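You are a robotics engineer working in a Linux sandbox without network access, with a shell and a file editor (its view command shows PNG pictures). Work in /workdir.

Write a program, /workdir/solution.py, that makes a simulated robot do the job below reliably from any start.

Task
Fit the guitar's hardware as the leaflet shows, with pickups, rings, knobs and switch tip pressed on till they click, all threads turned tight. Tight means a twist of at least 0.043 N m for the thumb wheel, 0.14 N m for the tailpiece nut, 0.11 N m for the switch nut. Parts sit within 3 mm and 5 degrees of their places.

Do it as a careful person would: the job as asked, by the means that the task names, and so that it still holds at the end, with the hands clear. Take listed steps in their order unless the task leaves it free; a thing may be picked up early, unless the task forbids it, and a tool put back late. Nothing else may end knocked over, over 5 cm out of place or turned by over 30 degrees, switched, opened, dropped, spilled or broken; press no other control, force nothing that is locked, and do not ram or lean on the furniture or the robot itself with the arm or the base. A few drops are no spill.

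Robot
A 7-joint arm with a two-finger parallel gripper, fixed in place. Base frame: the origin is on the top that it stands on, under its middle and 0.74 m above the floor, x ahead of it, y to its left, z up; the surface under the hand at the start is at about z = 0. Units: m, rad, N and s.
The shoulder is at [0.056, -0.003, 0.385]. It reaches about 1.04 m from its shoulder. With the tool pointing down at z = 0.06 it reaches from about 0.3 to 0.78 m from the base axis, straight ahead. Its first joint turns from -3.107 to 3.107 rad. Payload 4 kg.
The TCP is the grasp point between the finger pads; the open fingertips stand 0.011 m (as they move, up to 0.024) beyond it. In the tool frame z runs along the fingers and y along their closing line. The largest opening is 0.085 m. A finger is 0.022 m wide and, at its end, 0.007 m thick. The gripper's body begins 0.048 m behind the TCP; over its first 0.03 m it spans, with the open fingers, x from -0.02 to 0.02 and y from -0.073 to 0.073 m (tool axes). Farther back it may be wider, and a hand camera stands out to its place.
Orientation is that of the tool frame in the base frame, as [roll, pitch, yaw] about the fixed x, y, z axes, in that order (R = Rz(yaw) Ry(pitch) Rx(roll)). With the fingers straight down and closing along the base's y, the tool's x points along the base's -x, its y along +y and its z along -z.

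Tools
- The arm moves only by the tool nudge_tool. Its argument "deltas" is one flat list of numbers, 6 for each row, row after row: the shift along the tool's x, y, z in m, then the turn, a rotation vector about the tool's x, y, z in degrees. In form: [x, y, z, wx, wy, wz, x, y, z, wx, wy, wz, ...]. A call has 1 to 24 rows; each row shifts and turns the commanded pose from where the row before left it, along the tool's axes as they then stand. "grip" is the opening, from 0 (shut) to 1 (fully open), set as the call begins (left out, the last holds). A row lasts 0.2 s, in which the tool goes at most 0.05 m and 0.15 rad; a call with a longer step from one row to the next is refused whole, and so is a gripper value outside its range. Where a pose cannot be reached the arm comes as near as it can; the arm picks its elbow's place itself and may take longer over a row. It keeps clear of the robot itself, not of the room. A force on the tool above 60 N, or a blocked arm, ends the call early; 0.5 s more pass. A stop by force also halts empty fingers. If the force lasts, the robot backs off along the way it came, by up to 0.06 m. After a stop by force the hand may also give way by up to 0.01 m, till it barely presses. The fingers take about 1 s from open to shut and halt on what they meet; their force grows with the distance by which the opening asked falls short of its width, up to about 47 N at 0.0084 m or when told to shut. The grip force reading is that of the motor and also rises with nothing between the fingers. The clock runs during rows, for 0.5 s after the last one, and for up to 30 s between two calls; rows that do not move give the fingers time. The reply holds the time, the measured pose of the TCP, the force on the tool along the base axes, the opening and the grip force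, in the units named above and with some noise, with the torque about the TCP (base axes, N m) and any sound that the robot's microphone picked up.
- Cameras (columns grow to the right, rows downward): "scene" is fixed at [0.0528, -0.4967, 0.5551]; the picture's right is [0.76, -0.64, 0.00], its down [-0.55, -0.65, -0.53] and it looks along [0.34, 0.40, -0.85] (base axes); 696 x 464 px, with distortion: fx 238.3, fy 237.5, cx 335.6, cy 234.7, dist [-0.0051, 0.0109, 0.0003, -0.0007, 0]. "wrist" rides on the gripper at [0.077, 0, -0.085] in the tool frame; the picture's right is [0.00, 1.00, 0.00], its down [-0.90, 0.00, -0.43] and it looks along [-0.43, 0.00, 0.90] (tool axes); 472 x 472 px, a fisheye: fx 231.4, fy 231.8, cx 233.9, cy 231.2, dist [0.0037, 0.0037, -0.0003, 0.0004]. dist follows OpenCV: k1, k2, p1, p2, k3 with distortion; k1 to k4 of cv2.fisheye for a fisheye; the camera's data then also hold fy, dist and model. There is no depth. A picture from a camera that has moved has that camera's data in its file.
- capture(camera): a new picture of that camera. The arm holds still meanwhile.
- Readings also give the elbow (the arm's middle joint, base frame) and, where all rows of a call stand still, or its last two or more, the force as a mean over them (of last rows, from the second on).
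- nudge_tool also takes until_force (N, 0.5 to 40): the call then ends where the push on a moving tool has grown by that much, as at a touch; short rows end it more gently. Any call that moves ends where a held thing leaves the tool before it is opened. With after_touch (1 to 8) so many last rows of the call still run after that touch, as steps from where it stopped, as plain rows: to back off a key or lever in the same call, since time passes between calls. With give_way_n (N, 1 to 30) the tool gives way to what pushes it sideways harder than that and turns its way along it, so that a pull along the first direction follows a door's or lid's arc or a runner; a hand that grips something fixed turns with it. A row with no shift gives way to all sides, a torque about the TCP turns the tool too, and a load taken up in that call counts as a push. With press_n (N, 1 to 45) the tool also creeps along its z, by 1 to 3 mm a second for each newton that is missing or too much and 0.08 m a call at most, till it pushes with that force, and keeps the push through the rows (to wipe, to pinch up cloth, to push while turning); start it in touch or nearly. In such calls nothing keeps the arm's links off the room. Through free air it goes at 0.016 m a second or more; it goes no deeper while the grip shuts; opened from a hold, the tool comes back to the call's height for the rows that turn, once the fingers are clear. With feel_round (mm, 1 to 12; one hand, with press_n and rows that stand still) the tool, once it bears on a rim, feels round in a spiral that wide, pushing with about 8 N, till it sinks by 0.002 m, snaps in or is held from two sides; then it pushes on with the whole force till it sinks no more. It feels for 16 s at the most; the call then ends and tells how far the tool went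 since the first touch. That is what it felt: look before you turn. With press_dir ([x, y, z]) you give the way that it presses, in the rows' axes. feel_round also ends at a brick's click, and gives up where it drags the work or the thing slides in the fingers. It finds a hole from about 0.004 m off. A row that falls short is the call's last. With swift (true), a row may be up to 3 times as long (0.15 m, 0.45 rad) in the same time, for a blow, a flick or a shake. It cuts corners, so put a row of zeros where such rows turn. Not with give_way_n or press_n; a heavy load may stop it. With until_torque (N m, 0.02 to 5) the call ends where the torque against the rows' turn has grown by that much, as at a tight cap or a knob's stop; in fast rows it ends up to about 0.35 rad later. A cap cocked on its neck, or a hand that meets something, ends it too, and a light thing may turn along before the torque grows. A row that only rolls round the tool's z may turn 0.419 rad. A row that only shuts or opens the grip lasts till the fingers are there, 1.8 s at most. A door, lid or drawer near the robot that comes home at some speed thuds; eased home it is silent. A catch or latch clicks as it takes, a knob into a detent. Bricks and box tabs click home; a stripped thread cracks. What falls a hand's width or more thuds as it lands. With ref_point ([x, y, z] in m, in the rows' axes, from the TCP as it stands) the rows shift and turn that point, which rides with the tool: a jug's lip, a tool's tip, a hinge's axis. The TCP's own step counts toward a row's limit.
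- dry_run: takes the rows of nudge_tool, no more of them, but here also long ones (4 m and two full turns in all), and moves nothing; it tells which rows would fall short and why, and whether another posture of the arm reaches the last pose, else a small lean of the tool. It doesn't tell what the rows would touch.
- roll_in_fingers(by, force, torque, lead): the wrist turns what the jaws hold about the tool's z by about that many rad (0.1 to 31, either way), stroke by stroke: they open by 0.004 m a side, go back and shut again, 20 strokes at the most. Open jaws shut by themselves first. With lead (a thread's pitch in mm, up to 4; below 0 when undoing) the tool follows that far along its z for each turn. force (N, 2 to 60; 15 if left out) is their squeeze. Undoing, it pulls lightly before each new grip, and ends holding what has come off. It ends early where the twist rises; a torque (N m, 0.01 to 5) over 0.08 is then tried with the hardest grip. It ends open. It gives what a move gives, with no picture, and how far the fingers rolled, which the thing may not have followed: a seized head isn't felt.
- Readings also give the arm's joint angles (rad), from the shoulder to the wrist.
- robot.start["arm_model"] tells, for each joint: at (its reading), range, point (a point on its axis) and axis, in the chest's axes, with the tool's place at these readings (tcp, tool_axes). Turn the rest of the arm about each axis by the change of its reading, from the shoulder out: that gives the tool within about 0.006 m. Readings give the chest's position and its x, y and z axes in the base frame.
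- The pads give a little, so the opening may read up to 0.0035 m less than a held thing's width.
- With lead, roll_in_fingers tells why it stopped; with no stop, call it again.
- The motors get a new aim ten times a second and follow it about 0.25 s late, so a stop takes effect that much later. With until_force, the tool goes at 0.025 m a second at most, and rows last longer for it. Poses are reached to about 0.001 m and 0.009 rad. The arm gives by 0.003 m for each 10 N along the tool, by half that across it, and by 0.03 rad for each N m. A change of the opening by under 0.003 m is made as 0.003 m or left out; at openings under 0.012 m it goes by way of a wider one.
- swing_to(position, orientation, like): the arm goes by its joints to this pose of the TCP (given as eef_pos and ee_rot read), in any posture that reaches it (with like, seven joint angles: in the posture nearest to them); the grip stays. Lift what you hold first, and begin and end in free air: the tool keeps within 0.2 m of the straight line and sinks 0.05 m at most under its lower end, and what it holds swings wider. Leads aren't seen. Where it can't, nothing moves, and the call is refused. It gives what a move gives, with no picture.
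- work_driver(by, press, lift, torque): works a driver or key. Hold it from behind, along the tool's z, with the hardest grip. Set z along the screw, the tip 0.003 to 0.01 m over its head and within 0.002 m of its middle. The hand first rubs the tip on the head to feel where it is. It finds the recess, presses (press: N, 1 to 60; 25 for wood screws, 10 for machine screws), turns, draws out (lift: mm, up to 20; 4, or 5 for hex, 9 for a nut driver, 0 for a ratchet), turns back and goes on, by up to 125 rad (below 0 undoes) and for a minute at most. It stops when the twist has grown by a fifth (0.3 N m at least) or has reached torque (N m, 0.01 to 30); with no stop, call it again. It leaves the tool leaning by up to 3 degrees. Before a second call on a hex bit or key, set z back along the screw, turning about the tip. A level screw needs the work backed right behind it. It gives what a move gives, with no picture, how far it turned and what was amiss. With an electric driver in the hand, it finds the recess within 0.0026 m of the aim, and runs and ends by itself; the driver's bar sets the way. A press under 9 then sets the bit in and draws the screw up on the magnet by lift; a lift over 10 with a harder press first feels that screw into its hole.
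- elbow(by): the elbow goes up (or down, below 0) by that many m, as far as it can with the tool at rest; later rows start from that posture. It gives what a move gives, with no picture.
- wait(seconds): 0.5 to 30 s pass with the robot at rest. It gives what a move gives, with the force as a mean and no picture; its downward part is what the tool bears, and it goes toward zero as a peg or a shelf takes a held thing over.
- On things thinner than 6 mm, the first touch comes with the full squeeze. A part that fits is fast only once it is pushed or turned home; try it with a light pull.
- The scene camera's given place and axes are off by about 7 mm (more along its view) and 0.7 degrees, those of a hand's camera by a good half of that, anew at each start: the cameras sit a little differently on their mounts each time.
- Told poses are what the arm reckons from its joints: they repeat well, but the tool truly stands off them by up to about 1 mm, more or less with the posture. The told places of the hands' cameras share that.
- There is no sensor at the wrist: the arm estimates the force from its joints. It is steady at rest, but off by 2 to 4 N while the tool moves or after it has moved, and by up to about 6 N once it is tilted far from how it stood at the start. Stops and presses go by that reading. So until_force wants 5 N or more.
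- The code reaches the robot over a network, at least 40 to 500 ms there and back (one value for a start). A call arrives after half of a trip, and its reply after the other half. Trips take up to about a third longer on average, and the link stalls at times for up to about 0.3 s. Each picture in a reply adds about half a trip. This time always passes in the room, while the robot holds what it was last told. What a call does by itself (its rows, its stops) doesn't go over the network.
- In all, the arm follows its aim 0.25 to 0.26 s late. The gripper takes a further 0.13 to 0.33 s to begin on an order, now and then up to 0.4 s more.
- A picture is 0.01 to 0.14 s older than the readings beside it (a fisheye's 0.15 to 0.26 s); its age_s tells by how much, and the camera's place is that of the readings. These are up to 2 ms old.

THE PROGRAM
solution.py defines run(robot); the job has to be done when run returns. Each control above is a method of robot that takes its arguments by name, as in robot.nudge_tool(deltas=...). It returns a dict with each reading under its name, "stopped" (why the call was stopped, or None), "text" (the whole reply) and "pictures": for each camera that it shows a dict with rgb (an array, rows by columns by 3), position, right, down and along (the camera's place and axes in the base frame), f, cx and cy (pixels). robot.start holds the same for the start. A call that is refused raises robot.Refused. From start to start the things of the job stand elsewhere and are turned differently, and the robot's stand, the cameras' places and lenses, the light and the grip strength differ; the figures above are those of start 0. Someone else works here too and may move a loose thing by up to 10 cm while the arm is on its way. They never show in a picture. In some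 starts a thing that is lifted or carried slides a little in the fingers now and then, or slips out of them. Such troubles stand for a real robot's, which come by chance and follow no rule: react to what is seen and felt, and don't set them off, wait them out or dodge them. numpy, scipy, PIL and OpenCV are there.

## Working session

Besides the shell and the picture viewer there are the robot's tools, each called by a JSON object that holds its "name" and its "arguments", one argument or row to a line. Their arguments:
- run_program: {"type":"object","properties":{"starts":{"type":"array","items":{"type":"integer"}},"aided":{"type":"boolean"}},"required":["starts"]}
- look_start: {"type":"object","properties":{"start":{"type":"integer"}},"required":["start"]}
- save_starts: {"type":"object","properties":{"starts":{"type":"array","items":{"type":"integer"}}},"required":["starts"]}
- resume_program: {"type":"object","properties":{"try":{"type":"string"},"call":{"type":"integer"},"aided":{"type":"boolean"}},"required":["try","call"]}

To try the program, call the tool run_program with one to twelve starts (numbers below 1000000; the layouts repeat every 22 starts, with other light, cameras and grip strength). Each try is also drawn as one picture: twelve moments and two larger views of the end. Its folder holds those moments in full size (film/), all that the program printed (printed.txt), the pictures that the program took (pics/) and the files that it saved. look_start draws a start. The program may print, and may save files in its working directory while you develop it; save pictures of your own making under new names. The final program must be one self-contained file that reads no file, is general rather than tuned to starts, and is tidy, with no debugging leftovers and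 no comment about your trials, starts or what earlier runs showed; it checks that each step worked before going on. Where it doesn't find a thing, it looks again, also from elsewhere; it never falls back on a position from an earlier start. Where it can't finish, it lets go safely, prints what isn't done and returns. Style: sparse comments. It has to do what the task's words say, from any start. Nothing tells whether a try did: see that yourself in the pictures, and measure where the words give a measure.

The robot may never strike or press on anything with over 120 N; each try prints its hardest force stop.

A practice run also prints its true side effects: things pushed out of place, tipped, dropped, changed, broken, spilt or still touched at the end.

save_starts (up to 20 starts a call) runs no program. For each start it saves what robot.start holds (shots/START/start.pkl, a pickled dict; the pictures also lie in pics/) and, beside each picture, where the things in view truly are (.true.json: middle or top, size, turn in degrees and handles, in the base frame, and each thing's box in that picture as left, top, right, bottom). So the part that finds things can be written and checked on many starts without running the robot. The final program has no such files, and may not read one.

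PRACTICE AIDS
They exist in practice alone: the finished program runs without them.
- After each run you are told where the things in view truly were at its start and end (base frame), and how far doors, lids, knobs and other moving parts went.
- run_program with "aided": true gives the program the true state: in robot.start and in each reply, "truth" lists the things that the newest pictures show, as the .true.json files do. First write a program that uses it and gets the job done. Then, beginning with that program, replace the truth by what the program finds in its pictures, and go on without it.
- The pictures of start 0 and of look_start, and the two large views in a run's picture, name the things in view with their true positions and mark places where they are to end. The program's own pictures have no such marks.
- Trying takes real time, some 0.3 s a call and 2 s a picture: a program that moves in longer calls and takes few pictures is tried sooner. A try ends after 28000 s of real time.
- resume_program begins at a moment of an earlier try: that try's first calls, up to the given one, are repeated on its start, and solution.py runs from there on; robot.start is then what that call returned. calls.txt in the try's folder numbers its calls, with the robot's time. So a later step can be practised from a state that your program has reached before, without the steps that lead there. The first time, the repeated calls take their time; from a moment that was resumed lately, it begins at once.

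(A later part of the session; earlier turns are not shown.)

```bash
cd /workdir; cat src/d_guitar.py src/e_parts.py src/f_room.py
```

```text
# The guitar's own frame: origin in the neck cavity, x across the body, y toward the tail.
TOP = 43.2
OUTLINE = vec((-36, -69), (-74, -71), (-104, -54), (-112, -13), (-106, 26), (-111, 62), (-128, 99),
              (-140, 136), (-149, 174), (-148, 211), (-139, 248), (-112, 279), (-79, 296), (-42, 303),
              (1, 303), (38, 299), (74, 290), (109, 268), (133, 240), (145, 201), (143, 166), (132, 127),
              (116, 93), (107, 56), (108, 14), (119, -21), (125, -57), (107, -94), (71, -99), (34, -83))
EDGE_RADIUS = 4.0
PIVOT = 155.0  # where along the guitar it turns when its neck is pushed
CAVITY, CAVITIES = (71.5, 39.5), (0.0, 96.0)


def rectangle(length, width):
    return vec((-1, -1), (1, -1), (1, 1), (-1, 1)) * [length / 2, width / 2]


def spot_guitar(views):
    """The rough pose (x, y, yaw) of the blue body, or None."""
    step, points = 5.0, grid((250, 0), 900, 5.0, TOP)
    votes = np.full(points.shape[:2], -2, np.float32)
    for view in views:
        rgb, shown = view.plan(points)
        votes = np.maximum(votes, np.where(shown, np.clip((blueness(rgb) - 0.11) / 0.08, -1, 1), -2))
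    votes[votes < -1] = 0
    best = 0.0, None
    for yaw in np.radians(np.arange(0, 360, 3)):
        def cells(shape):
            return np.round((shape @ spin(yaw)[:2, :2].T / step + 70) * 16).astype(np.int32)
        body = cv2.fillPoly(np.zeros((141, 141), np.uint8), [cells(OUTLINE)], 1, shift=4)
        pattern = 2.0 * body - cv2.dilate(body, np.ones((11, 11)))
        for y in CAVITIES:
            cv2.fillPoly(pattern, [cells(rectangle(*CAVITY) + [0, y])], -4, shift=4)
        match = cv2.filter2D(votes, -1, pattern / np.abs(pattern).sum(), borderType=cv2.BORDER_CONSTANT)
        _, score, _, (column, row) = cv2.minMaxLoc(match)
        best = max(best, (score, (*points[row, column, :2], wrap(yaw))), key=first)
    return vec(*best[1]) if best[0] > 0.55 else None


def placed(pose, points):
    """Points of a frame at pose (x, y, yaw), in the base frame."""
    return points @ spin(pose[2]).T + [pose[0], pose[1], 0]


def unplaced(pose, points):
    return (points - at_height(pose, 0)) @ spin(pose[2])


def cavity_rims(cavities):
    """Points on the cavities' rims, with normals that point into the blue."""
    length, width = CAVITY
    rows = []
    for y in cavities:
        for s in (-1, 1):
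            rows += [(t * length, y + s * width / 2, TOP, 0, s, 0) for t in np.linspace(-0.4, 0.4, 11)]
            rows += [(s * length / 2, y + t * width, TOP, s, 0, 0) for t in np.linspace(-0.35, 0.35, 7)]
    return np.hsplit(np.array(rows).reshape(-1, 6), 2)


def blue_edges(view, points, normals, reach):
    """Where the blue begins near each point: indices, pixels and normals in the picture."""
    pixels = view.pixels(points)
    along = view.pixels(points + np.cross(normals, UP)) - pixels
    across = along[:, ::-1] * [1, -1] / np.linalg.norm(along, axis=1, keepdims=True)
    across *= np.sign(((view.pixels(points + normals) - pixels) * across).sum(1))[:, None]
    offsets = np.arange(-reach - 3, reach + 3.1, 0.5)
    rgb = view.sample(pixels[:, None] + offsets[:, None] * across[:, None])
    blue = rgb[..., 2] - rgb[..., 0]
    level = ndimage.uniform_filter1d(np.maximum(blue, 0), 4, axis=1)
    best = np.argmax(level[:, 9:-3] - 1.5 * level[:, 3:-9], axis=1) + 6
    window = np.take_along_axis(blue, best[:, None] + np.arange(-6, 7), 1)
    low, high = window[:, :2].mean(1), window[:, -2:].mean(1)
    share = (window[:, 1:-1] - low[:, None]) / np.maximum(high - low, 1)[:, None]
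    found = pixels + (offsets[best] + 2.75 - share.sum(1) / 2)[:, None] * across
    good = np.flatnonzero((high > 22) & (low < 0.35 * high) & view.shows(found) & (rgb.max((1, 2)) < 250))
    return good, found[good], across[good]


class Guitar:
    """Keeps track of the guitar's pose (x, y, yaw) by the edges of its blue top."""

    def __init__(self, pose):
        self.pose, self.cavities = pose, list(CAVITIES)
        curve = CubicSpline(np.arange(len(OUTLINE)), np.c_[OUTLINE, np.full(len(OUTLINE), TOP)])
        steps = np.arange(0.5, len(OUTLINE) - 1.5, 0.2)
        self.edge, self.inward = curve(steps), np.cross(curve(steps, 1), UP)
        self.inward /= np.linalg.norm(self.inward, axis=1, keepdims=True)

    def place(self, x, y, z=TOP):
        return placed(self.pose, vec(x, y, z))

    def local(self, points):
        return unplaced(self.pose, points)

    def skyline(self, view):
        """The rounded edge as this view sees it from over the body: indices and points."""
        sight = self.local(view.place) - self.edge
        angle = np.arctan2((sight * self.inward).sum(1), sight[:, 2])
        seen = np.flatnonzero((angle > 0.1) & (angle < 0.75))
        return seen, (self.edge + self.inward * EDGE_RADIUS * np.tan(angle / 2)[:, None])[seen]

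    def fit(self, views, mount=None, reaches=(12, 5, 2)):
        """Refines the pose, and the camera's mount if given. Returns the share of edges that agree."""
        share = 0.0
        for reach in reaches:
            sightings, expected = [], 0
            for view in views:
                points, normals = cavity_rims(self.cavities)
                if mount is None:
                    seen, skyline = self.skyline(view)
                    points, normals = np.r_[points, skyline], np.r_[normals, self.inward[seen]]
                expected += view.shows(view.pixels(placed(self.pose, points))).sum()
                good, pixels, across = blue_edges(view, placed(self.pose, points),
                                                  normals @ spin(self.pose[2]).T, reach)
                sightings.append((view, points[good], pixels, across))
            if sum(len(sighting[1]) for sighting in sightings) < 30:
                return 0.0

            def misses(state):
                for view in views if mount is not None else ():
                    view.remount(state[3:])
                return np.concatenate([((view.pixels(placed(state, points)) - pixels) * across).sum(1)
                                       for view, points, pixels, across in sightings])

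            state = self.pose if mount is None else np.r_[self.pose, mount]
            state = least_squares(misses, state, loss="soft_l1", f_scale=0.3, x_scale="jac").x
            self.pose, share = state[:3], (np.abs(misses(state)) < 0.8).sum() / expected
            if mount is not None:
                mount[:] = state[3:]
        return share

    def trace_edge(self, views):
        """Moves the stored edge onto the one that is seen."""
        shifts = [[] for _ in self.edge]
        for view in views:
            seen, skyline = self.skyline(view)
            good, pixels, _ = blue_edges(view, placed(self.pose, skyline),
                                         self.inward[seen] @ spin(self.pose[2]).T, 4)
            for index, gap in zip(seen[good], self.local(view.ground(pixels, TOP)) - skyline[good]):
                shifts[index].append(gap @ self.inward[index])
        self.edge += self.inward * vec(*(np.median(shift) if shift else 0 for shift in shifts))[:, None]
PAD = 11.0  # half of a finger's width


@dataclass(frozen=True)
class Kind:
    """A kind of part. Catch, rest and home are heights of its underside over the guitar's top."""

    name: str
    size: tuple
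    hold: float  # the fingertips' height over its underside
    catch: float  # where it stops if it misses its seat
    rest: float
    home: float
    straddle: float = 0.0  # the opening at which the fingertips meet its top
    thread: float = 0.0  # rad from rest to home
    twist: float = 0.0  # N m, with a margin
    squeeze: float = 9.0
    two_faced: bool = False  # looks the same upside down

    @property
    def round(self):
        return self.size[0] == self.size[1]

    @property
    def engaged(self):
        return max(self.rest, self.catch - 3)

    @property
    def clicks(self):
        return self.home < self.rest and not self.thread


WHEEL = Kind("thumb wheel", (19, 19, 6), -2.3, 22, 6.8, 3.8, straddle=10, thread=25, twist=0.1, two_faced=True)
TAILPIECE = Kind("tailpiece", (18, 102, 12), 3, 19.5, -0.2, -0.2, two_faced=True)
CAP = Kind("tailpiece nut", (20, 20, 13), 1.5, 19.5, 17.3, 12.3, thread=37.5, twist=0.2)
BRIDGE = Kind("bridge", (14, 88, 12), 2, 22, 9.8, 9.8)
SILVER_PICKUP = Kind("silver pickup", (38, 70, 26), 16, 0, -12.2, -13.8)
BLACK_PICKUP = replace(SILVER_PICKUP, name="black pickup")
RING = Kind("pickup ring", (47, 90, 8), 4, 12, 0.8, -0.2, straddle=75, squeeze=3.5, two_faced=True)
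PLATE = Kind("switch plate", (36, 36, 4), -1, 12, -0.2, -0.2, straddle=17, two_faced=True)
SWITCH_NUT = Kind("switch nut", (21, 21, 8), 1.5, 27.5, 13.8, 3.8, straddle=15, thread=37.5, twist=0.17,
                  two_faced=True)
TIP = Kind("switch tip", (12, 12, 19), 4, 27.5, 19, 18)
GOLD_KNOB = Kind("gold knob", (25, 25, 16), 3, 12.5, 2.8, 1.8)
BLACK_KNOB = replace(GOLD_KNOB, name="black knob")
RAIL = Kind("parts rail", (45, 200, 8), 0, 0, 0, 0)

# The leaflet's steps, with their places in the guitar's frame.
Job = namedtuple("Job", "kind x y")
JOBS = [Job(WHEEL, 37, 150), Job(WHEEL, -37, 150), Job(TAILPIECE, 0, 202),
        Job(CAP, 41, 202), Job(CAP, -41, 202), Job(BRIDGE, 0, 150),
        Job(SILVER_PICKUP, 0, 0), Job(BLACK_PICKUP, 0, 96), Job(RING, 0, 0), Job(RING, 0, 96),
        Job(PLATE, 80, -48), Job(SWITCH_NUT, 80, -48), Job(TIP, 80, -48),
        Job(GOLD_KNOB, -88, 82), Job(GOLD_KNOB, -107.5, 138),
        Job(BLACK_KNOB, -114, 196), Job(BLACK_KNOB, -92, 252)]


def prism(place, yaw, size, top, corner=0.0, bottom=-50.0, run=0.0):
    """An upright solid with rounded corners; its -x face recedes by run for each mm of height."""
    return place[0], place[1], yaw, size[0] / 2, size[1] / 2, corner, bottom, top, run


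def cylinder(place, diameter, top):
    return prism(place, 0, (diameter, diameter), top, diameter / 2)


@dataclass(eq=False)
class Part:
    """The axes run across it, along it, and to the side that is up when it is fitted."""

    kind: Kind
    centre: np.ndarray
    axes: np.ndarray
    score: float = 1.0
    tumbled: bool = False  # it may lie any way up

    @property
    def tilt(self):
        return math.acos(np.clip(self.axes[2, 2], -1, 1))

    @property
    def upright(self):
        return self.tilt < 0.1

    @property
    def flat(self):
        return abs(self.axes[2, 2]) > 0.995

    def extent(self, direction):
        """Half of its size along a direction."""
        shares = np.abs(direction @ self.axes) * self.kind.size / 2
        return math.hypot(*shares[:2]) + shares[2] if self.kind.round else shares.sum()

    @property
    def bottom(self):
        return self.centre[2] - self.extent(UP)

    def corners(self):
        return self.centre + vec(*product((-0.5, 0, 0.5), repeat=3)) * self.kind.size @ self.axes.T

    def solid(self):
        yaw = bearing(self.axes[:, 2 if self.kind.round else int(abs(self.axes[2, 1]) < 0.9)])
        size = 2 * self.extent(heading(yaw)), 2 * self.extent(heading(yaw + PI / 2))
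        corner = min(size) / 2 if self.kind.round and self.flat else 0
        return prism(self.centre, yaw, size, self.centre[2] + self.extent(UP), corner)

    def settled(self, support):
        """How it would come to rest on a level support."""
        down, size = -self.axes[2], vec(*self.kind.size)
        faces = np.diag(np.where(down < 0, -1.0, 1.0))
        if self.kind.round:
            faces[:2] = heading(bearing(down)), np.zeros(3)
        normal, foot = self.axes @ faces[np.argmax(faces @ down / size)], self.axes @ (size / 2 @ faces)
        turn = rotation(heading(bearing(normal) + PI / 2) * math.acos(np.clip(-normal[2], -1, 1)))
        part = replace(self, axes=turn @ self.axes)
        part.centre = at_height(self.centre + foot - turn @ foot, support + part.extent(UP))
        return part


def seated(job, guitar, height, yaw=PI / 2):
    """The job's part on the guitar with its underside at this height."""
    centre = guitar.place(job.x, job.y, TOP + height + job.kind.size[2] / 2)
    return Part(job.kind, centre, spin(guitar.pose[2] + yaw))


class Grasp(namedtuple("Grasp", "offset turn width")):
    """A part's centre and axes in the tool's frame, and the width between the fingers."""

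    @classmethod
    def of(cls, part, tcp, axes, width):
        return cls(axes.T @ (part.centre - tcp), axes.T @ part.axes, width)

    def pose(self, part):
        axes = part.axes @ self.turn.T
        return part.centre - axes @ self.offset, axes


def grip_pose(point, axes, width, low):
    """The tool's pose that grips a width at a point with the fingers' lowest corner at height low."""
    lean, drop = attitude(axes)[1], min(point[2] - low, 10)
    inset = min(PAD, max(drop, 1) / (2 * abs(math.sin(lean)) + 1e-9))
    depth = (drop - inset * abs(math.sin(lean))) / math.cos(lean)
    return point - axes @ vec(math.copysign(PAD - inset, lean), 0, overhang(width) - depth), axes


def handles(part, odd):
    """How the fingers may close on a part: cost, directions, point, width, and the part as they turn it."""
    kind, (across, along, up) = part.kind, part.axes.T
    if kind.round and part.flat:
        yield 0, [heading(yaw) for yaw in np.arange(24) * PI / 12], part.centre, kind.size[0], part
        return
    lines = [(0, heading(bearing(up) + PI / 2) if kind.round else across, kind.size[0], 0, 0)]
    if odd and not kind.round:
        lines += [(0, along, kind.size[1], 0, 0), (0, up, kind.size[2], 0, 0)]
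        lines += [(cost, across, kind.size[0], sign * offset, sign * skew)
                  for cost, offset, skew in ((2, 22, 0), (3, 0, 0.4)) for sign in (1, -1)]
    for (cost, axis, width, offset, skew), sign in product(lines, (1, -1)):
        if abs(axis[2]) < 0.6 and width < 75:
            turn = spin(skew) @ rotation(heading(bearing(axis) + PI / 2) * math.asin(axis[2]))
            yield cost, [sign * turn @ axis], part.centre + offset * along, width, replace(part, axes=turn @ part.axes)


def set_downs(kind, grasp):
    """The leans at which to set a held part down with their costs, those that leave it upright first."""
    options = []
    for lean in np.arange(-1.05, 0.86, 0.05):
        part = Part(kind, np.zeros(3), pointing(0, lean) @ grasp.turn)
        rest = part.settled(0)
        options.append((8 * (1 - rest.axes[2, 2]) + 7 * angle_between(part.axes, rest.axes) + abs(lean), lean))
    return sorted(options)
CAMERA = vec(77, 0, -85)
STAND_UP = (193, 420, 265)  # the leaflet and the plan, each on its sloping stand


def block(x, y, z, step, margin):
    """Rows of (x, y, z, margin) on the faces of a box."""
    lines = [np.linspace(*ends, math.ceil(abs(ends[1] - ends[0]) / step) + 1) for ends in (x, y, z)]
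    points = np.stack(np.meshgrid(*lines), -1).reshape(-1, 3)
    points = points[(points[..., None] == vec(x, y, z)).any((1, 2))]
    return np.c_[points, np.full(len(points), margin)]


@lru_cache(None)
def hand_shape(opening):
    """The gripper, its camera and the wrist as points with margins, in the tool's frame."""
    y, tip = opening / 2, overhang(opening)
    half = np.vstack([block((-PAD, PAD), (y, y + 7), (tip - 10, tip), 3.7, 0),
                      block((-PAD, PAD), (y, y + 11.5), (tip - 22, tip - 16), 5.5, 0),
                      block((-PAD, PAD), (y, y + 15), (tip - 38, tip - 28), 7.5, 0.5),
                      block((-13, 13), (y + 3, y + 31), (tip - 58, tip - 46), 9, 2),
                      block((-18, 18), (y + 1, y + 12), (-60, tip - 40), 9, 2),
                      block((-18, 18), (12, max(60, y + 28)), (-87, -58), 12, 3),
                      block((-28, 28), (0, 40), (-140, -65), 14, 4),
                      block((42, 100), (0, 20), (-120, -72), 14, 4),
                      block((-62, -40), (0, 20), (-145, -95), 20, 5),
                      block((45, 80), (0, 42), (-195, -160), 20, 6)])
    wrist = [(0, 0, z, 49) for z in range(-345, -150, 30)]
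    return np.vstack([half, half * [1, -1, 1, 1], wrist])


def gaps(points, solids):
    """The level distance from each point to each solid's side, below zero within it."""
    x, y, yaw, half_x, half_y, corner, _, _, run = solids.T
    dx, dy = points[:, :1] - x, points[:, 1:2] - y
    along, across = dx * np.cos(yaw) + dy * np.sin(yaw), dy * np.cos(yaw) - dx * np.sin(yaw)
    along = np.maximum(along, run * points[:, 2:3] - along) - half_x + corner
    across = np.abs(across) - half_y + corner
    return (np.hypot(np.maximum(along, 0), np.maximum(across, 0))
            + np.minimum(np.maximum(along, across), 0) - corner)


def clearance(solids, tcp, axes, opening, load=None):
    """The least level gap, up to 15 mm, between the hand and whatever stands as high as it."""
    shape = hand_shape(round(opening))
    shape = shape if load is None else np.vstack([shape, load])
    points, margins = tcp + shape[:, :3] @ axes.T, shape[:, 3]
    points[:, 2] -= margins + 0.4
    if points[:, 2].min() < 0:
        return -1.0
    solids = solids[solids[:, 7] > points[:, 2].min()]
    solids = solids[gaps(at_height(tcp, 0)[None], solids)[0] < 140 + 350 * math.hypot(*axes[:2, 2])]
    level = points[:, 2:] < solids[:, 7]
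    low = level.any(1)
    return np.where(level[low], gaps(points[low], solids) - margins[low, None], 15).min(initial=15)


def way_out(part, solids):
    """The lift and then the shift, or None, that bring a part out from under anything."""
    corners = part.corners()
    roofs = solids[(solids[:, 6] > part.centre[2]) & (gaps(corners, solids).min(0) < 3)]
    lift = min(32, roofs[:, 6].min(initial=999) - corners[:, 2].max() - 5)
    solids = solids[solids[:, 7] > part.bottom + lift - 2]
    for distance in (0, 12, 24, 40):
        shifts = [distance * heading(side) for side in np.arange(12) * PI / 6]
        room, shift = max(((gaps(corners + shift, solids).min(), shift) for shift in shifts), key=first)
        if room > 3:
            return lift, shift
    return lift, None


def hidden(solids, eye, points):
    """Which points a solid hides from the eye."""
    blocked = np.zeros(len(points), bool)
    if len(points):
        middle = points.mean(0)
        way = middle + np.linspace(0, 1, 8)[:, None] * (eye - middle)
        solids = solids[gaps(way, solids).min(0) < np.linalg.norm(points - middle, axis=1).max() + 25]
    for z in np.geomspace(12, eye[2], 24):
        cut = solids[(solids[:, 6] <= z) & (z <= solids[:, 7])]
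        if len(cut):
            share = (z - points[:, 2:]) / (eye[2] - points[:, 2:])
            blocked |= (share[:, 0] > 0) & (gaps(points + share * (eye - points), cut) < 0).any(1)
    return blocked


class Room:
    """What stands on the table, as far as it is known. The table's frame is where the guitar lay at first."""

    def __init__(self, shoulder):
        self.guitar, self.frame, self.rail, self.stand_ups, self.walls = None, None, None, [], []
        self.loose, self.doubts, self.fitted = [], [], []
        self.mount = [prism((15, 45), 0, (215, 350), 101, bottom=70), cylinder((0, 0), 230, 70),
                      cylinder(shoulder, 110, 450), cylinder((-58, 172), 70, 1500)]

    def place(self, x, y, z=0.0):
        return placed(self.frame, vec(x, y, z))

    def on_guitar(self, x, y, size, top, corner=0.0, bottom=-50.0):
        return prism(self.guitar.place(x, y), self.guitar.pose[2], size, top, corner, bottom)

    def neck(self):
        shaft = [self.on_guitar(0, -85.5 - 109 * i, (55 - 2.7 * i, 109), 55.5, bottom=32) for i in range(4)]
        return shaft + [self.on_guitar(0, -533, (124, 140), 59, bottom=24)]

    def body(self):
        """The body as blocks round its cavities."""
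        blocks = [(-2, 210, (298, 188), 75), (78, -40, (100, 122), 25), (0, 48, (150, 56), 0), (0, -46, (150, 52), 0),
                  (-75, 60, (78, 266), 20), (75, 60, (78, 266), 20), (-90, 150, (96, 140), 35), (86, 150, (96, 140), 35)]
        return ([self.on_guitar(x, y, size, TOP, corner) for x, y, size, corner in blocks]
                + [self.on_guitar(0, 60, (220, 260), TOP + SILVER_PICKUP.home, 25)])

    def screens(self):
        """The large solids, which may hide a part."""
        return np.array(self.mount + self.stand_ups + self.neck() + self.body())

    def fitted_parts(self):
        return [seated(job, self.guitar, job.kind.home) for job in self.fitted]

    def shelves(self):
        """The solids that a part may lie on."""
        solids = [prism(self.place(0, 110), self.frame[2], (335, 455), 3)] + self.body() + self.neck()
        if self.rail is not None:
            solids += [self.rail.solid()]
            solids += [cylinder(self.rail.centre + y * self.rail.axes[:, 1], 13, 16) for y in (-75, -25, 25, 75)]
        return solids + [part.solid() for part in self.fitted_parts()]

    def supports(self, place):
        """The heights at which a part at this place may lie, from low to high."""
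        solids = np.array(self.shelves())
        depths = -gaps(at_height(place, 0)[None], solids)[0]
        floor = solids[(depths > 12) & (solids[:, 6] < 0), 7].max(initial=0)
        return sorted({floor, *solids[(depths > -4) & (solids[:, 7] > floor), 7]})

    def solids(self, without=None):
        solids = self.mount + self.walls + self.stand_ups
        if self.guitar is not None:
            solids += self.shelves() + [part.solid() for part in self.loose if part is not without]
            solids += [cylinder(self.guitar.place(job.x, job.y), 6, TOP + job.kind.catch)
                       for job in JOBS if job.kind.round and job.kind is not PLATE]
        return np.array(solids)

    def turned(self, turn):
        """The room as it would be with the guitar turned by this much from how it lay at first."""
        room = copy(self)
        room.guitar = copy(self.guitar)
        pivot, yaw = self.guitar.place(0, PIVOT), self.frame[2] + turn
        room.guitar.pose = vec(*(pivot - PIVOT * heading(yaw + PI / 2))[:2], yaw)
        return room

    def is_crowded(self):
        """Whether the guitar comes too near to another thing on the table."""
        others = np.array(self.mount + self.stand_ups + [
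            part.solid() for part in self.loose + [self.rail] if part and part.bottom < 30])
        rim = [(x, y, 0) for x, y in OUTLINE] + list(product((-28, 28), range(-460, -80, 15), [29]))
        rim = placed(self.guitar.pose, vec(*rim, *product((-62, 0, 62), range(-600, -460, 15), [22])))
        return ((gaps(rim, others) < 5) & (rim[:, 2:] < others[:, 7])).any()
```

```bash
cd /workdir; cat src/g_vision.py
```

```text
# How the parts look: hue, lightness range, (inset, height) of their rims, and the marks
# (x, y, width, length) on their tops and undersides.
Look = namedtuple("Look", "hue light rims marks bores", defaults=((), ()))
GREY, CHROME, CREAM = (0.005, 0.01), (-0.005, 0.0), (0.02, 0.05)
GOLD, ORANGE, WOOD = (0.1, 0.22), (0.22, 0.09), (0.11, 0.08)
POLES = [(x, y, 5, 5) for x in (-9, 9) for y in np.arange(-2.5, 3) * 10.25]
SADDLES, SADDLES_HUE = [(0, 0, 5.5, 59)], (0.06, 0.13)


def holes(diameter, *places):
    return [(0, y, diameter, diameter) for y in places or (0,)]


LOOKS = {
    WHEEL: Look(GOLD, (30, 255), [(0.5, 0), (0.5, 6.3)], holes(5.3), holes(5.3)),
    TAILPIECE: Look(GREY, (10, 90), [(0, 0), (0, 12)], holes(7.3, -41, 41), holes(7.3, -41, 41)),
    CAP: Look(CHROME, (50, 255), [(0.2, 0), (0.8, 8), (2.7, 11.5)], (), holes(6.5)),
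    BRIDGE: Look(GREY, (50, 255), [(0.3, 0), (0, 9.3)], holes(6.6, -37, 37) + SADDLES, holes(6.6, -37, 37)),
    SILVER_PICKUP: Look(GREY, (55, 255), [(0.5, 0), (0.5, 26)], POLES),
    BLACK_PICKUP: Look(GREY, (5, 70), [(0.5, 0), (0.5, 26)], POLES),
    RING: Look(CREAM, (50, 255), [(0, 0), (0, 8)], [(0, 0, 39, 71)], [(0, 0, 39, 71)]),
    PLATE: Look(CREAM, (60, 255), [(0, 0), (0, 4)], holes(12.5), holes(12.5)),
    SWITCH_NUT: Look(GREY, (40, 255), [(0.3, 0), (0.3, 8)], holes(12.4), holes(12.4)),
    TIP: Look(ORANGE, (30, 200), [(0, 0), (0, 13), (2.3, 19)], (), holes(4.5)),
    GOLD_KNOB: Look(GOLD, (30, 255), [(0.5, 0), (1.2, 15.6)], (), holes(6.5)),
    BLACK_KNOB: Look(GREY, (5, 70), [(0.5, 0), (1.2, 15.6)], (), holes(6.5)),
    RAIL: Look(WOOD, (40, 200), [(0, 0), (0, 8)]),
}


def polygon(width, length, z, count=24):
    if width != length:
        return np.c_[rectangle(width, length), np.full(4, z)]
    return vec(*(at_height(heading(2 * PI * i / count) * width / 2, z) for i in range(count)))


@lru_cache(None)
def wire_model(kind):
    """Points on a part's edges, each with its tangent and the normals of the two faces that meet there.

    A tangent's length is its weight, and a part's long edges weigh no more than its short ones."""
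    (width, length, height), look, rows = kind.size, LOOKS[kind], []

    def add(starts, ends, ones, others):
        for start, end, one, other in zip(*np.broadcast_arrays(starts, ends, ones, others)):
            count = math.ceil(np.linalg.norm(end - start) / 4.8)
            tangent = (end - start) / count * [1, width / length, 1]
            rows.extend((start + (end - start) * (i + 0.5) / count, tangent, one, other) for i in range(count))

    rims = [polygon(width - 2 * inset, length - 2 * inset, z - height / 2) for inset, z in look.rims]
    faces = [np.cross(np.roll(low, -1, 0) - low, high - low) for low, high in zip(rims, rims[1:])]
    faces = [-UP] + [face / np.linalg.norm(face, axis=1, keepdims=True) for face in faces] + [UP]
    for rim, below, above in zip(rims, faces, faces[1:]):
        add(rim, np.roll(rim, -1, 0), below, above)
    for low, high, face in zip(rims, rims[1:], faces[1:]):
        add(low, high, face, np.roll(face, 1, 0))
    for marks, rim, normal in ((look.marks, rims[-1], UP), (look.bores, rims[0], -UP)):
        for x, y, *size in marks:
            mark = polygon(*size, rim[0, 2], 12) + [x, y, 0]
            add(mark, np.roll(mark, -1, 0), normal, normal)
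    return np.array(rows).transpose(1, 0, 2)


def visible_edges(part, view, solids):
    """The edge points that a view shows, the edges' directions in it, and their weights."""
    points, tangents, ones, others = wire_model(part.kind) @ part.axes.T
    sight = view.place - part.centre - points
    sight /= np.linalg.norm(sight, axis=1, keepdims=True)
    one, other, bend = (ones * sight).sum(1), (others * sight).sum(1), (ones * others).sum(1)
    inner = (np.minimum(one, other) > 0.15) * np.where(bend > 0.999, 1, 0.5 * (bend < 0.93))
    weights = np.where(one * other < 0, 1, inner)
    points, tangents, weights = points[weights > 0], tangents[weights > 0], weights[weights > 0]
    pixels = view.pixels(points + part.centre)
    run = (view.pixels(points + part.centre + tangents) - pixels) @ [1, 1j]
    shown = view.shows(pixels) & ~hidden(solids, view.place, points + part.centre)
    weights = weights * np.abs(run) / (weights * np.abs(run)).sum()
    return points[shown], -np.exp(-2j * np.angle(run[shown])), weights[shown]


def blanked(view, parts, solids):
    """The view without the edges of these parts."""
    view, mask = copy(view), np.ones((*view.rgb.shape[:2], 1), np.float32)
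    for part in parts:
        radius = round(1 + 2 * view.focal[0] / np.linalg.norm(view.place - part.centre))
        for pixel in view.pixels(part.centre + visible_edges(part, view, solids)[0]):
            cv2.circle(mask, pixel.round().astype(int).tolist(), radius, 0, -1)
    view.edges = [field * mask for field in view.edges]
    return view


def align(part, views, solids, spread, rounds=9):
    """Moves a part's model onto the edges in the views. Returns it with how well it fits as its score."""
    random, part, spread = np.random.default_rng(0), replace(part), vec(*spread)
    for step in range(rounds):
        if step % 3 == 0:
            models = [(view, *visible_edges(part, view, solids), part.axes) for view in views]
        tries = random.normal(size=(90, 6)) * spread * (np.arange(90) > 0)[:, None]
        scores, total = np.zeros(len(tries)), 0.25
        for view, points, directions, weights, axes in models:
            if len(points):
                points = points @ axes @ part.axes.T
                moved = part.centre + points + tries[:, None, :3] + np.cross(tries[:, None, 3:], points)
                field = view.sample(view.pixels(moved), view.edges[step >= rounds // 3]) @ [1, 1j]
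                scores += (field * directions).real @ weights
                total += weights.sum()
        best = tries[np.argsort(-scores)[:9]]
        mean = np.linspace(0.2, 0.0222, 9) @ best
        part.centre, part.axes = part.centre + mean[:3], rotation(mean[3:]) @ part.axes
        spread, part.score = 0.4 * spread + 0.6 * best.std(0), scores.max() / total
    return part


def hue_of(rgb):
    return -np.diff(rgb, axis=-1) / (rgb.sum(-1, keepdims=True) + 15)


def part_colours(part, views, solids):
    """The part's median colour in each view, taken just inside its edges."""
    points, tangents, ones, others = wire_model(part.kind)
    outer = (ones * others).sum(1) < 0.9
    points = np.vstack([(points + 2 * np.cross(normals, tangents) * sign / np.linalg.norm(tangents, axis=1)[:, None])[outer]
                        for normals, sign in ((ones, -1), (others, 1))]) @ part.axes.T + part.centre
    normals, colours = np.vstack([ones[outer], others[outer]]) @ part.axes.T, []
    for view in views:
        sight, pixels = view.place - points, view.pixels(points)
        seen = ((normals * sight).sum(1) > 0.3 * np.linalg.norm(sight, axis=1)) & view.shows(pixels)
        seen &= ~hidden(solids, view.place, points)
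        if seen.sum() > 4:
            colours.append(np.median(view.sample(pixels[None, seen])[0], 0))
    return np.array(colours).reshape(-1, 3)


def colour_match(part, views, solids):
    """From 0 to 1, how well the colours suit the kind. Glare in a view or two does not count."""
    look, colours = LOOKS[part.kind], part_colours(part, views, solids)
    if not len(colours):
        return 0.0
    hue_gap = np.quantile(np.linalg.norm(hue_of(colours) - look.hue, axis=1), 0.3)
    light = np.quantile(colours.mean(1), 0.35)
    light_gap = math.log(np.clip(light, *look.light) / (light + 1e-3))
    return math.exp(-(hue_gap / (0.06 + 0.25 * math.hypot(*look.hue))) ** 2 - (light_gap / 0.5) ** 2)


def pickup_kind(part, views):
    """The poles are brighter than the black cover and darker than the silver one."""
    poles = vec(*((x, y, 13) for x, y, _, _ in POLES))
    contrasts = []
    for view in views:
        on, off = (view.pixels(part.centre + points @ part.axes.T) for points in (poles, poles * [0.45, 1, 1]))
        contrasts += list(np.log((view.sample(on[None])[0].sum(1) + 9) / (view.sample(off[None])[0].sum(1) + 9))[view.shows(on)])
    return BLACK_PICKUP if np.sum(contrasts) > 0 else SILVER_PICKUP


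def resting(kind, tumbled):
    """The ways that a part can lie on a level, as axes."""
    step = min(7 / kind.size[1], 0.35)
    rolls = [0.0, PI] if tumbled and not kind.two_faced else [0.0]
    ways = list(product([0.0] if kind.round else np.arange(0, PI, step), rolls))
    if kind is TIP or (tumbled and kind.size[2] > kind.size[0] / 4):
        ways += [(yaw, PI / 2) for yaw in np.arange(0, 2 * PI, step)]
    return [spin(yaw) @ rotation([0, roll, 0]) for yaw, roll in ways]


def leaning(axes):
    return [rotation(tilt * heading(side)) @ axes for tilt in (0.25, 0.52) for side in np.arange(12) * PI / 6]


def sweep(kind, turns, feet, views, solids):
    """A part for each of these turns, on the one of these points where it fits best."""
    parts, middle = [], feet.mean(0)
    for axes in turns:
        part, scores, total = Part(kind, middle, axes), np.zeros(len(feet)), 0.25
        rise = part.extent(UP) * UP
        part.centre = middle + rise
        for view in views:
            points, directions, weights = visible_edges(part, view, solids)
            if len(points):
                offsets = view.pixels(part.centre + points) - view.pixels(part.centre)
                field = view.sample(view.pixels(feet + rise)[:, None] + offsets, view.edges[0])
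                scores += field.reshape(len(feet), -1) @ np.float32((weights * directions.conj()).view(float))
                total += weights.sum()
        parts.append(Part(kind, feet[scores.argmax()] + rise, axes, scores.max() / total))
    return best_first(parts)


def recognise(guess, views, room):
    """The part of the guess's kind that best explains the views near it."""
    kind, solids, supports = guess.kind, room.screens(), room.supports(guess.centre)
    may_lean = guess.tumbled or (kind in (WHEEL, PLATE, SWITCH_NUT) and RAIL.size[2] in supports)
    starts = []
    if may_lean or kind is TIP:
        turns, heights = resting(kind, guess.tumbled), supports
        if guess.tumbled:
            turns += leaning(guess.axes)
            heights = np.arange(guess.centre[2] + 3, max(-2, guess.centre[2] - 16 - max(kind.size) / 4), -3)
        elif may_lean:
            turns += leaning(np.eye(3))
            heights = supports + [z + 3 for z in supports]
        feet = np.vstack([grid(guess.centre, 7.5, 1.5, z).reshape(-1, 3) for z in heights])
        starts = sweep(kind, turns, feet, views, solids)[:5]
    level = [guess.settled(z) for z in supports]
    level += [part.settled(min(supports, key=lambda z: abs(z - part.bottom))) for part in starts]
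    fits = [align(part, views, solids, (2.5, 2.5, 0, 0, 0, 0 if kind.round and part.flat else 3 / max(kind.size)))
            for part in level]
    for start in starts if may_lean else ():
        part = align(start, views, solids, (1, 1, 1, *[2.5 / max(kind.size)] * 3))
        part.score *= 0.92
        fits.append(part.settled(part.bottom) if part.flat else part)
    part = max(fits, key=lambda part: part.score * (1 if part.tilt < 1 or kind is TIP else 0.92))
    if kind.two_faced and part.axes[:, 2] @ guess.axes[:, 2] < 0:
        part.axes = part.axes @ FLIP
    if kind in (SILVER_PICKUP, BLACK_PICKUP) and part.tilt < 1:
        part.kind = pickup_kind(part, views)
    return replace(part, score=part.score * colour_match(part, views, solids), tumbled=guess.tumbled)


def nearest_views(views, point, solids, count=5):
    views = [view for view in views if view.shows(view.pixels(point))]
    return sorted(views, key=lambda view: np.linalg.norm(view.place - point) ** 2 / view.place[2]
                  + 400 * hidden(solids, view.place, point[None])[0])[:count]


def layer(views, solids, points):
    """The edges and hues that the views agree on at a level grid of points."""
    edges, hues, count = 0, 0, 0.3
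    for view in views:
        rgb, shown = view.plan(points)
        coarse = points[2::5, 2::5].reshape(-1, 3)
        near = np.linalg.norm(coarse - view.place, axis=1) < 1.65 * view.place[2]
        near[near] = ~hidden(solids, view.place, coarse[near])
        near = cv2.resize(np.float32(near).reshape(points[2::5, 2::5].shape[:2]), shown.shape[::-1])
        weight = cv2.erode(near * shown, np.ones((3, 3)))[..., None]
        edges, hues, count = edges + weight * edge_field(rgb), hues + weight * hue_of(rgb), count + weight
    return edges / count, hues / count


def rim_scores(kind, yaw, edges, step):
    """How well the edges of a part's top match at each place of a layer."""
    points, tangents, _, others = wire_model(kind) @ spin(yaw).T
    half = math.ceil(math.hypot(*kind.size[:2]) / 2 / step) + 2
    kernel, top = np.zeros((2 * half + 1,) * 2, complex), others[:, 2] > 0.99
    run = tangents[top] @ [1, 1j, 0]
    for share in (-0.33, 0, 0.33):
        columns, rows = np.round((points[top] + share * tangents[top])[:, :2] / step + half).astype(int).T
        np.add.at(kernel, (rows, columns), -run ** 2 / np.abs(run) / np.abs(run).sum() / 3)
    return sum(cv2.filter2D(edges[..., i], -1, part, borderType=cv2.BORDER_CONSTANT)
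               for i, part in enumerate((kernel.real, kernel.imag)))


def guesses(kind, layers):
    """The likeliest places and yaws of a kind; a layer is (points, yaw, step, edges, hues)."""
    found = []
    for points, turn, step, edges, hues in layers:
        yaws = [0.0] if kind.round else np.arange(0, PI, 7 / kind.size[1])
        best, best_yaw = np.full(edges.shape[:2], -1.0), np.zeros(edges.shape[:2])
        for yaw in yaws:
            scores = rim_scores(kind, yaw, edges, step)
            best_yaw[scores > best] = yaw
            best = np.maximum(best, scores)
        if kind.round or kind is BRIDGE:
            hue, radius = (SADDLES_HUE, 1.5) if kind is BRIDGE else (LOOKS[kind].hue, kind.size[0] / 2 - 3)
            band = cv2.circle(np.zeros((25, 25)), (12, 12), round(radius / step), 1)
            gap = np.linalg.norm(cv2.filter2D(hues, -1, band / band.sum()) - hue, axis=2)
            best = (best + 0.2 * (kind is TIP)) * np.exp(-(gap / (0.06 + 0.4 * math.hypot(*hue))) ** 2)
        peaks = (best == cv2.dilate(best, np.ones((9, 9)))) & (best > 0.1)
        found += [Part(kind, place, spin(turn + yaw), score)
                  for place, yaw, score in zip(points[peaks], best_yaw[peaks], best[peaks])]
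    return distinct(best_first(found)[:60])


def clash(one, other):
    """Whether two parts claim the same place."""
    if one.kind is not other.kind and any(part.tumbled and not part.flat for part in (one, other)):
        return np.linalg.norm(one.centre - other.centre) < 10
    return any(gaps(a.centre[None], np.array([b.solid()]))[0, 0] < max(min(a.kind.size[:2]) / 2 - 12, -2.5)
               for a, b in ((one, other), (other, one)))


def distinct(parts, known=()):
    """The parts that clash with none before them and with no known one."""
    kept = list(known)
    for part in parts:
        if not any(clash(part, other) for other in kept):
            kept.append(part)
    return kept[len(known):]


def best_first(parts):
    return sorted(parts, key=lambda part: -part.score)


def find_parts(views, room, kinds, box):
    """The parts of each kind that may stand on the table, within a box of the table's frame."""
    solids, step, pose, heights = room.screens(), 1.6, room.frame, vec(7, 14, 23)
    x, y = np.meshgrid(*(np.arange(*ends, step) for ends in box))
    grids = [placed(pose, np.dstack([x, y, np.full_like(x, z)])) for z in heights]
    layers = [(points, pose[2], step, *layer(views, solids, points)) for points in grids]
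    for kind in kinds:
        own = [layers[np.argmin(np.abs(heights - kind.size[2]))]]
        found = [guess for guess in guesses(kind, layers if kind.round else own) if room.supports(guess.centre)[0] < 20]
        yield from (recognise(guess, nearest_views(views, guess.centre, solids), room)
                    for guess in found[:10 if kind.round else 6])


def find_stray(views, room, kind, box, tumbled):
    """Where a part may have got to within a box of the table's frame, on the table or on anything else."""
    solids, found = room.screens(), []
    known = [part for part in room.loose if part.score > 0.4] + room.fitted_parts()
    views = [blanked(view, known, solids) for view in views]
    for x, y in product(*(np.arange(low + 20, high, 40) for low, high in box)):
        middle = room.place(x, y)
        levels = {z for corner in rectangle(30, 30) for z in room.supports(room.place(*(corner + (x, y))))}
        for z in {8 * (z // 8): z for z in sorted(levels, reverse=True)}.values():
            near = nearest_views(views, at_height(middle, z + 8), solids, 4)
            feet = placed(room.frame, grid((x, y), 20, 2.0, z).reshape(-1, 3))
            for part in distinct(sweep(kind, resting(kind, tumbled), feet, near, solids[:0])[:8])[:2]:
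                found.append(replace(part, score=part.score * colour_match(part, near, solids)))
    found = distinct(best_first(found)[:40], [doubt for doubt in room.doubts if doubt.kind is kind])
    return [recognise(replace(guess, tumbled=tumbled), nearest_views(views, guess.centre, solids), room)
            for guess in found[:8]]


def measure(guess, views, room):
    """What close views show near a guess: a part of its kind or of a similar one, or None."""
    similar = WHEEL, CAP, SWITCH_NUT, GOLD_KNOB, BLACK_KNOB
    views = [blanked(view, room.fitted_parts(), room.screens()) for view in views]
    part = best_first(recognise(replace(guess, kind=kind), views, room)
                      for kind in (similar if guess.kind in similar else [guess.kind]))[0]
    return part if part.score > 0.27 else None


def find_stand_ups(views, pose):
    """The solids of the leaflet and the plan, by their white feet beyond the guitar's mat."""
    depth, length, height = STAND_UP
    x, y = np.meshgrid(np.arange(170, 330, 1.5), np.arange(-680, 680, 5.0))
    steps = []
    for view in views:
        rgb, shown = view.plan(placed(pose, np.dstack([x, y, 0 * x])))
        light = np.log(rgb.mean(2) + 10)
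        steps.append(np.ma.array(cv2.Sobel(light, -1, 1, 0, ksize=1), mask=~shown))
    steps, feet = np.clip(np.ma.median(np.ma.stack(steps), 0).filled(0), 0, 0.2), []
    for slope in np.arange(-0.2, 0.2, 0.005):
        line = np.zeros((length // 5, 61), np.float32)
        line[np.arange(len(line)), np.round(30 + slope * np.linspace(-0.5, 0.5, len(line)) * length / 1.5).astype(int)] = 1
        match = cv2.filter2D(steps, -1, line / len(line), borderType=cv2.BORDER_CONSTANT)
        feet += zip(match.max(1), x[0, match.argmax(1)], y[:, 0], np.full(len(y), -slope))
    solids, taken = [], []
    for score, foot_x, foot_y, yaw in sorted(feet, reverse=True):
        if score > 0.08 and all(abs(foot_y - other) > 0.9 * length for other in taken):
            taken.append(foot_y)
            middle = placed(pose, vec(foot_x, foot_y, 0) + depth / 2 * heading(yaw))
            solids.append(prism(middle, pose[2] + yaw, (depth, length + 20), height, run=depth / height))
    return solids[:2]
```

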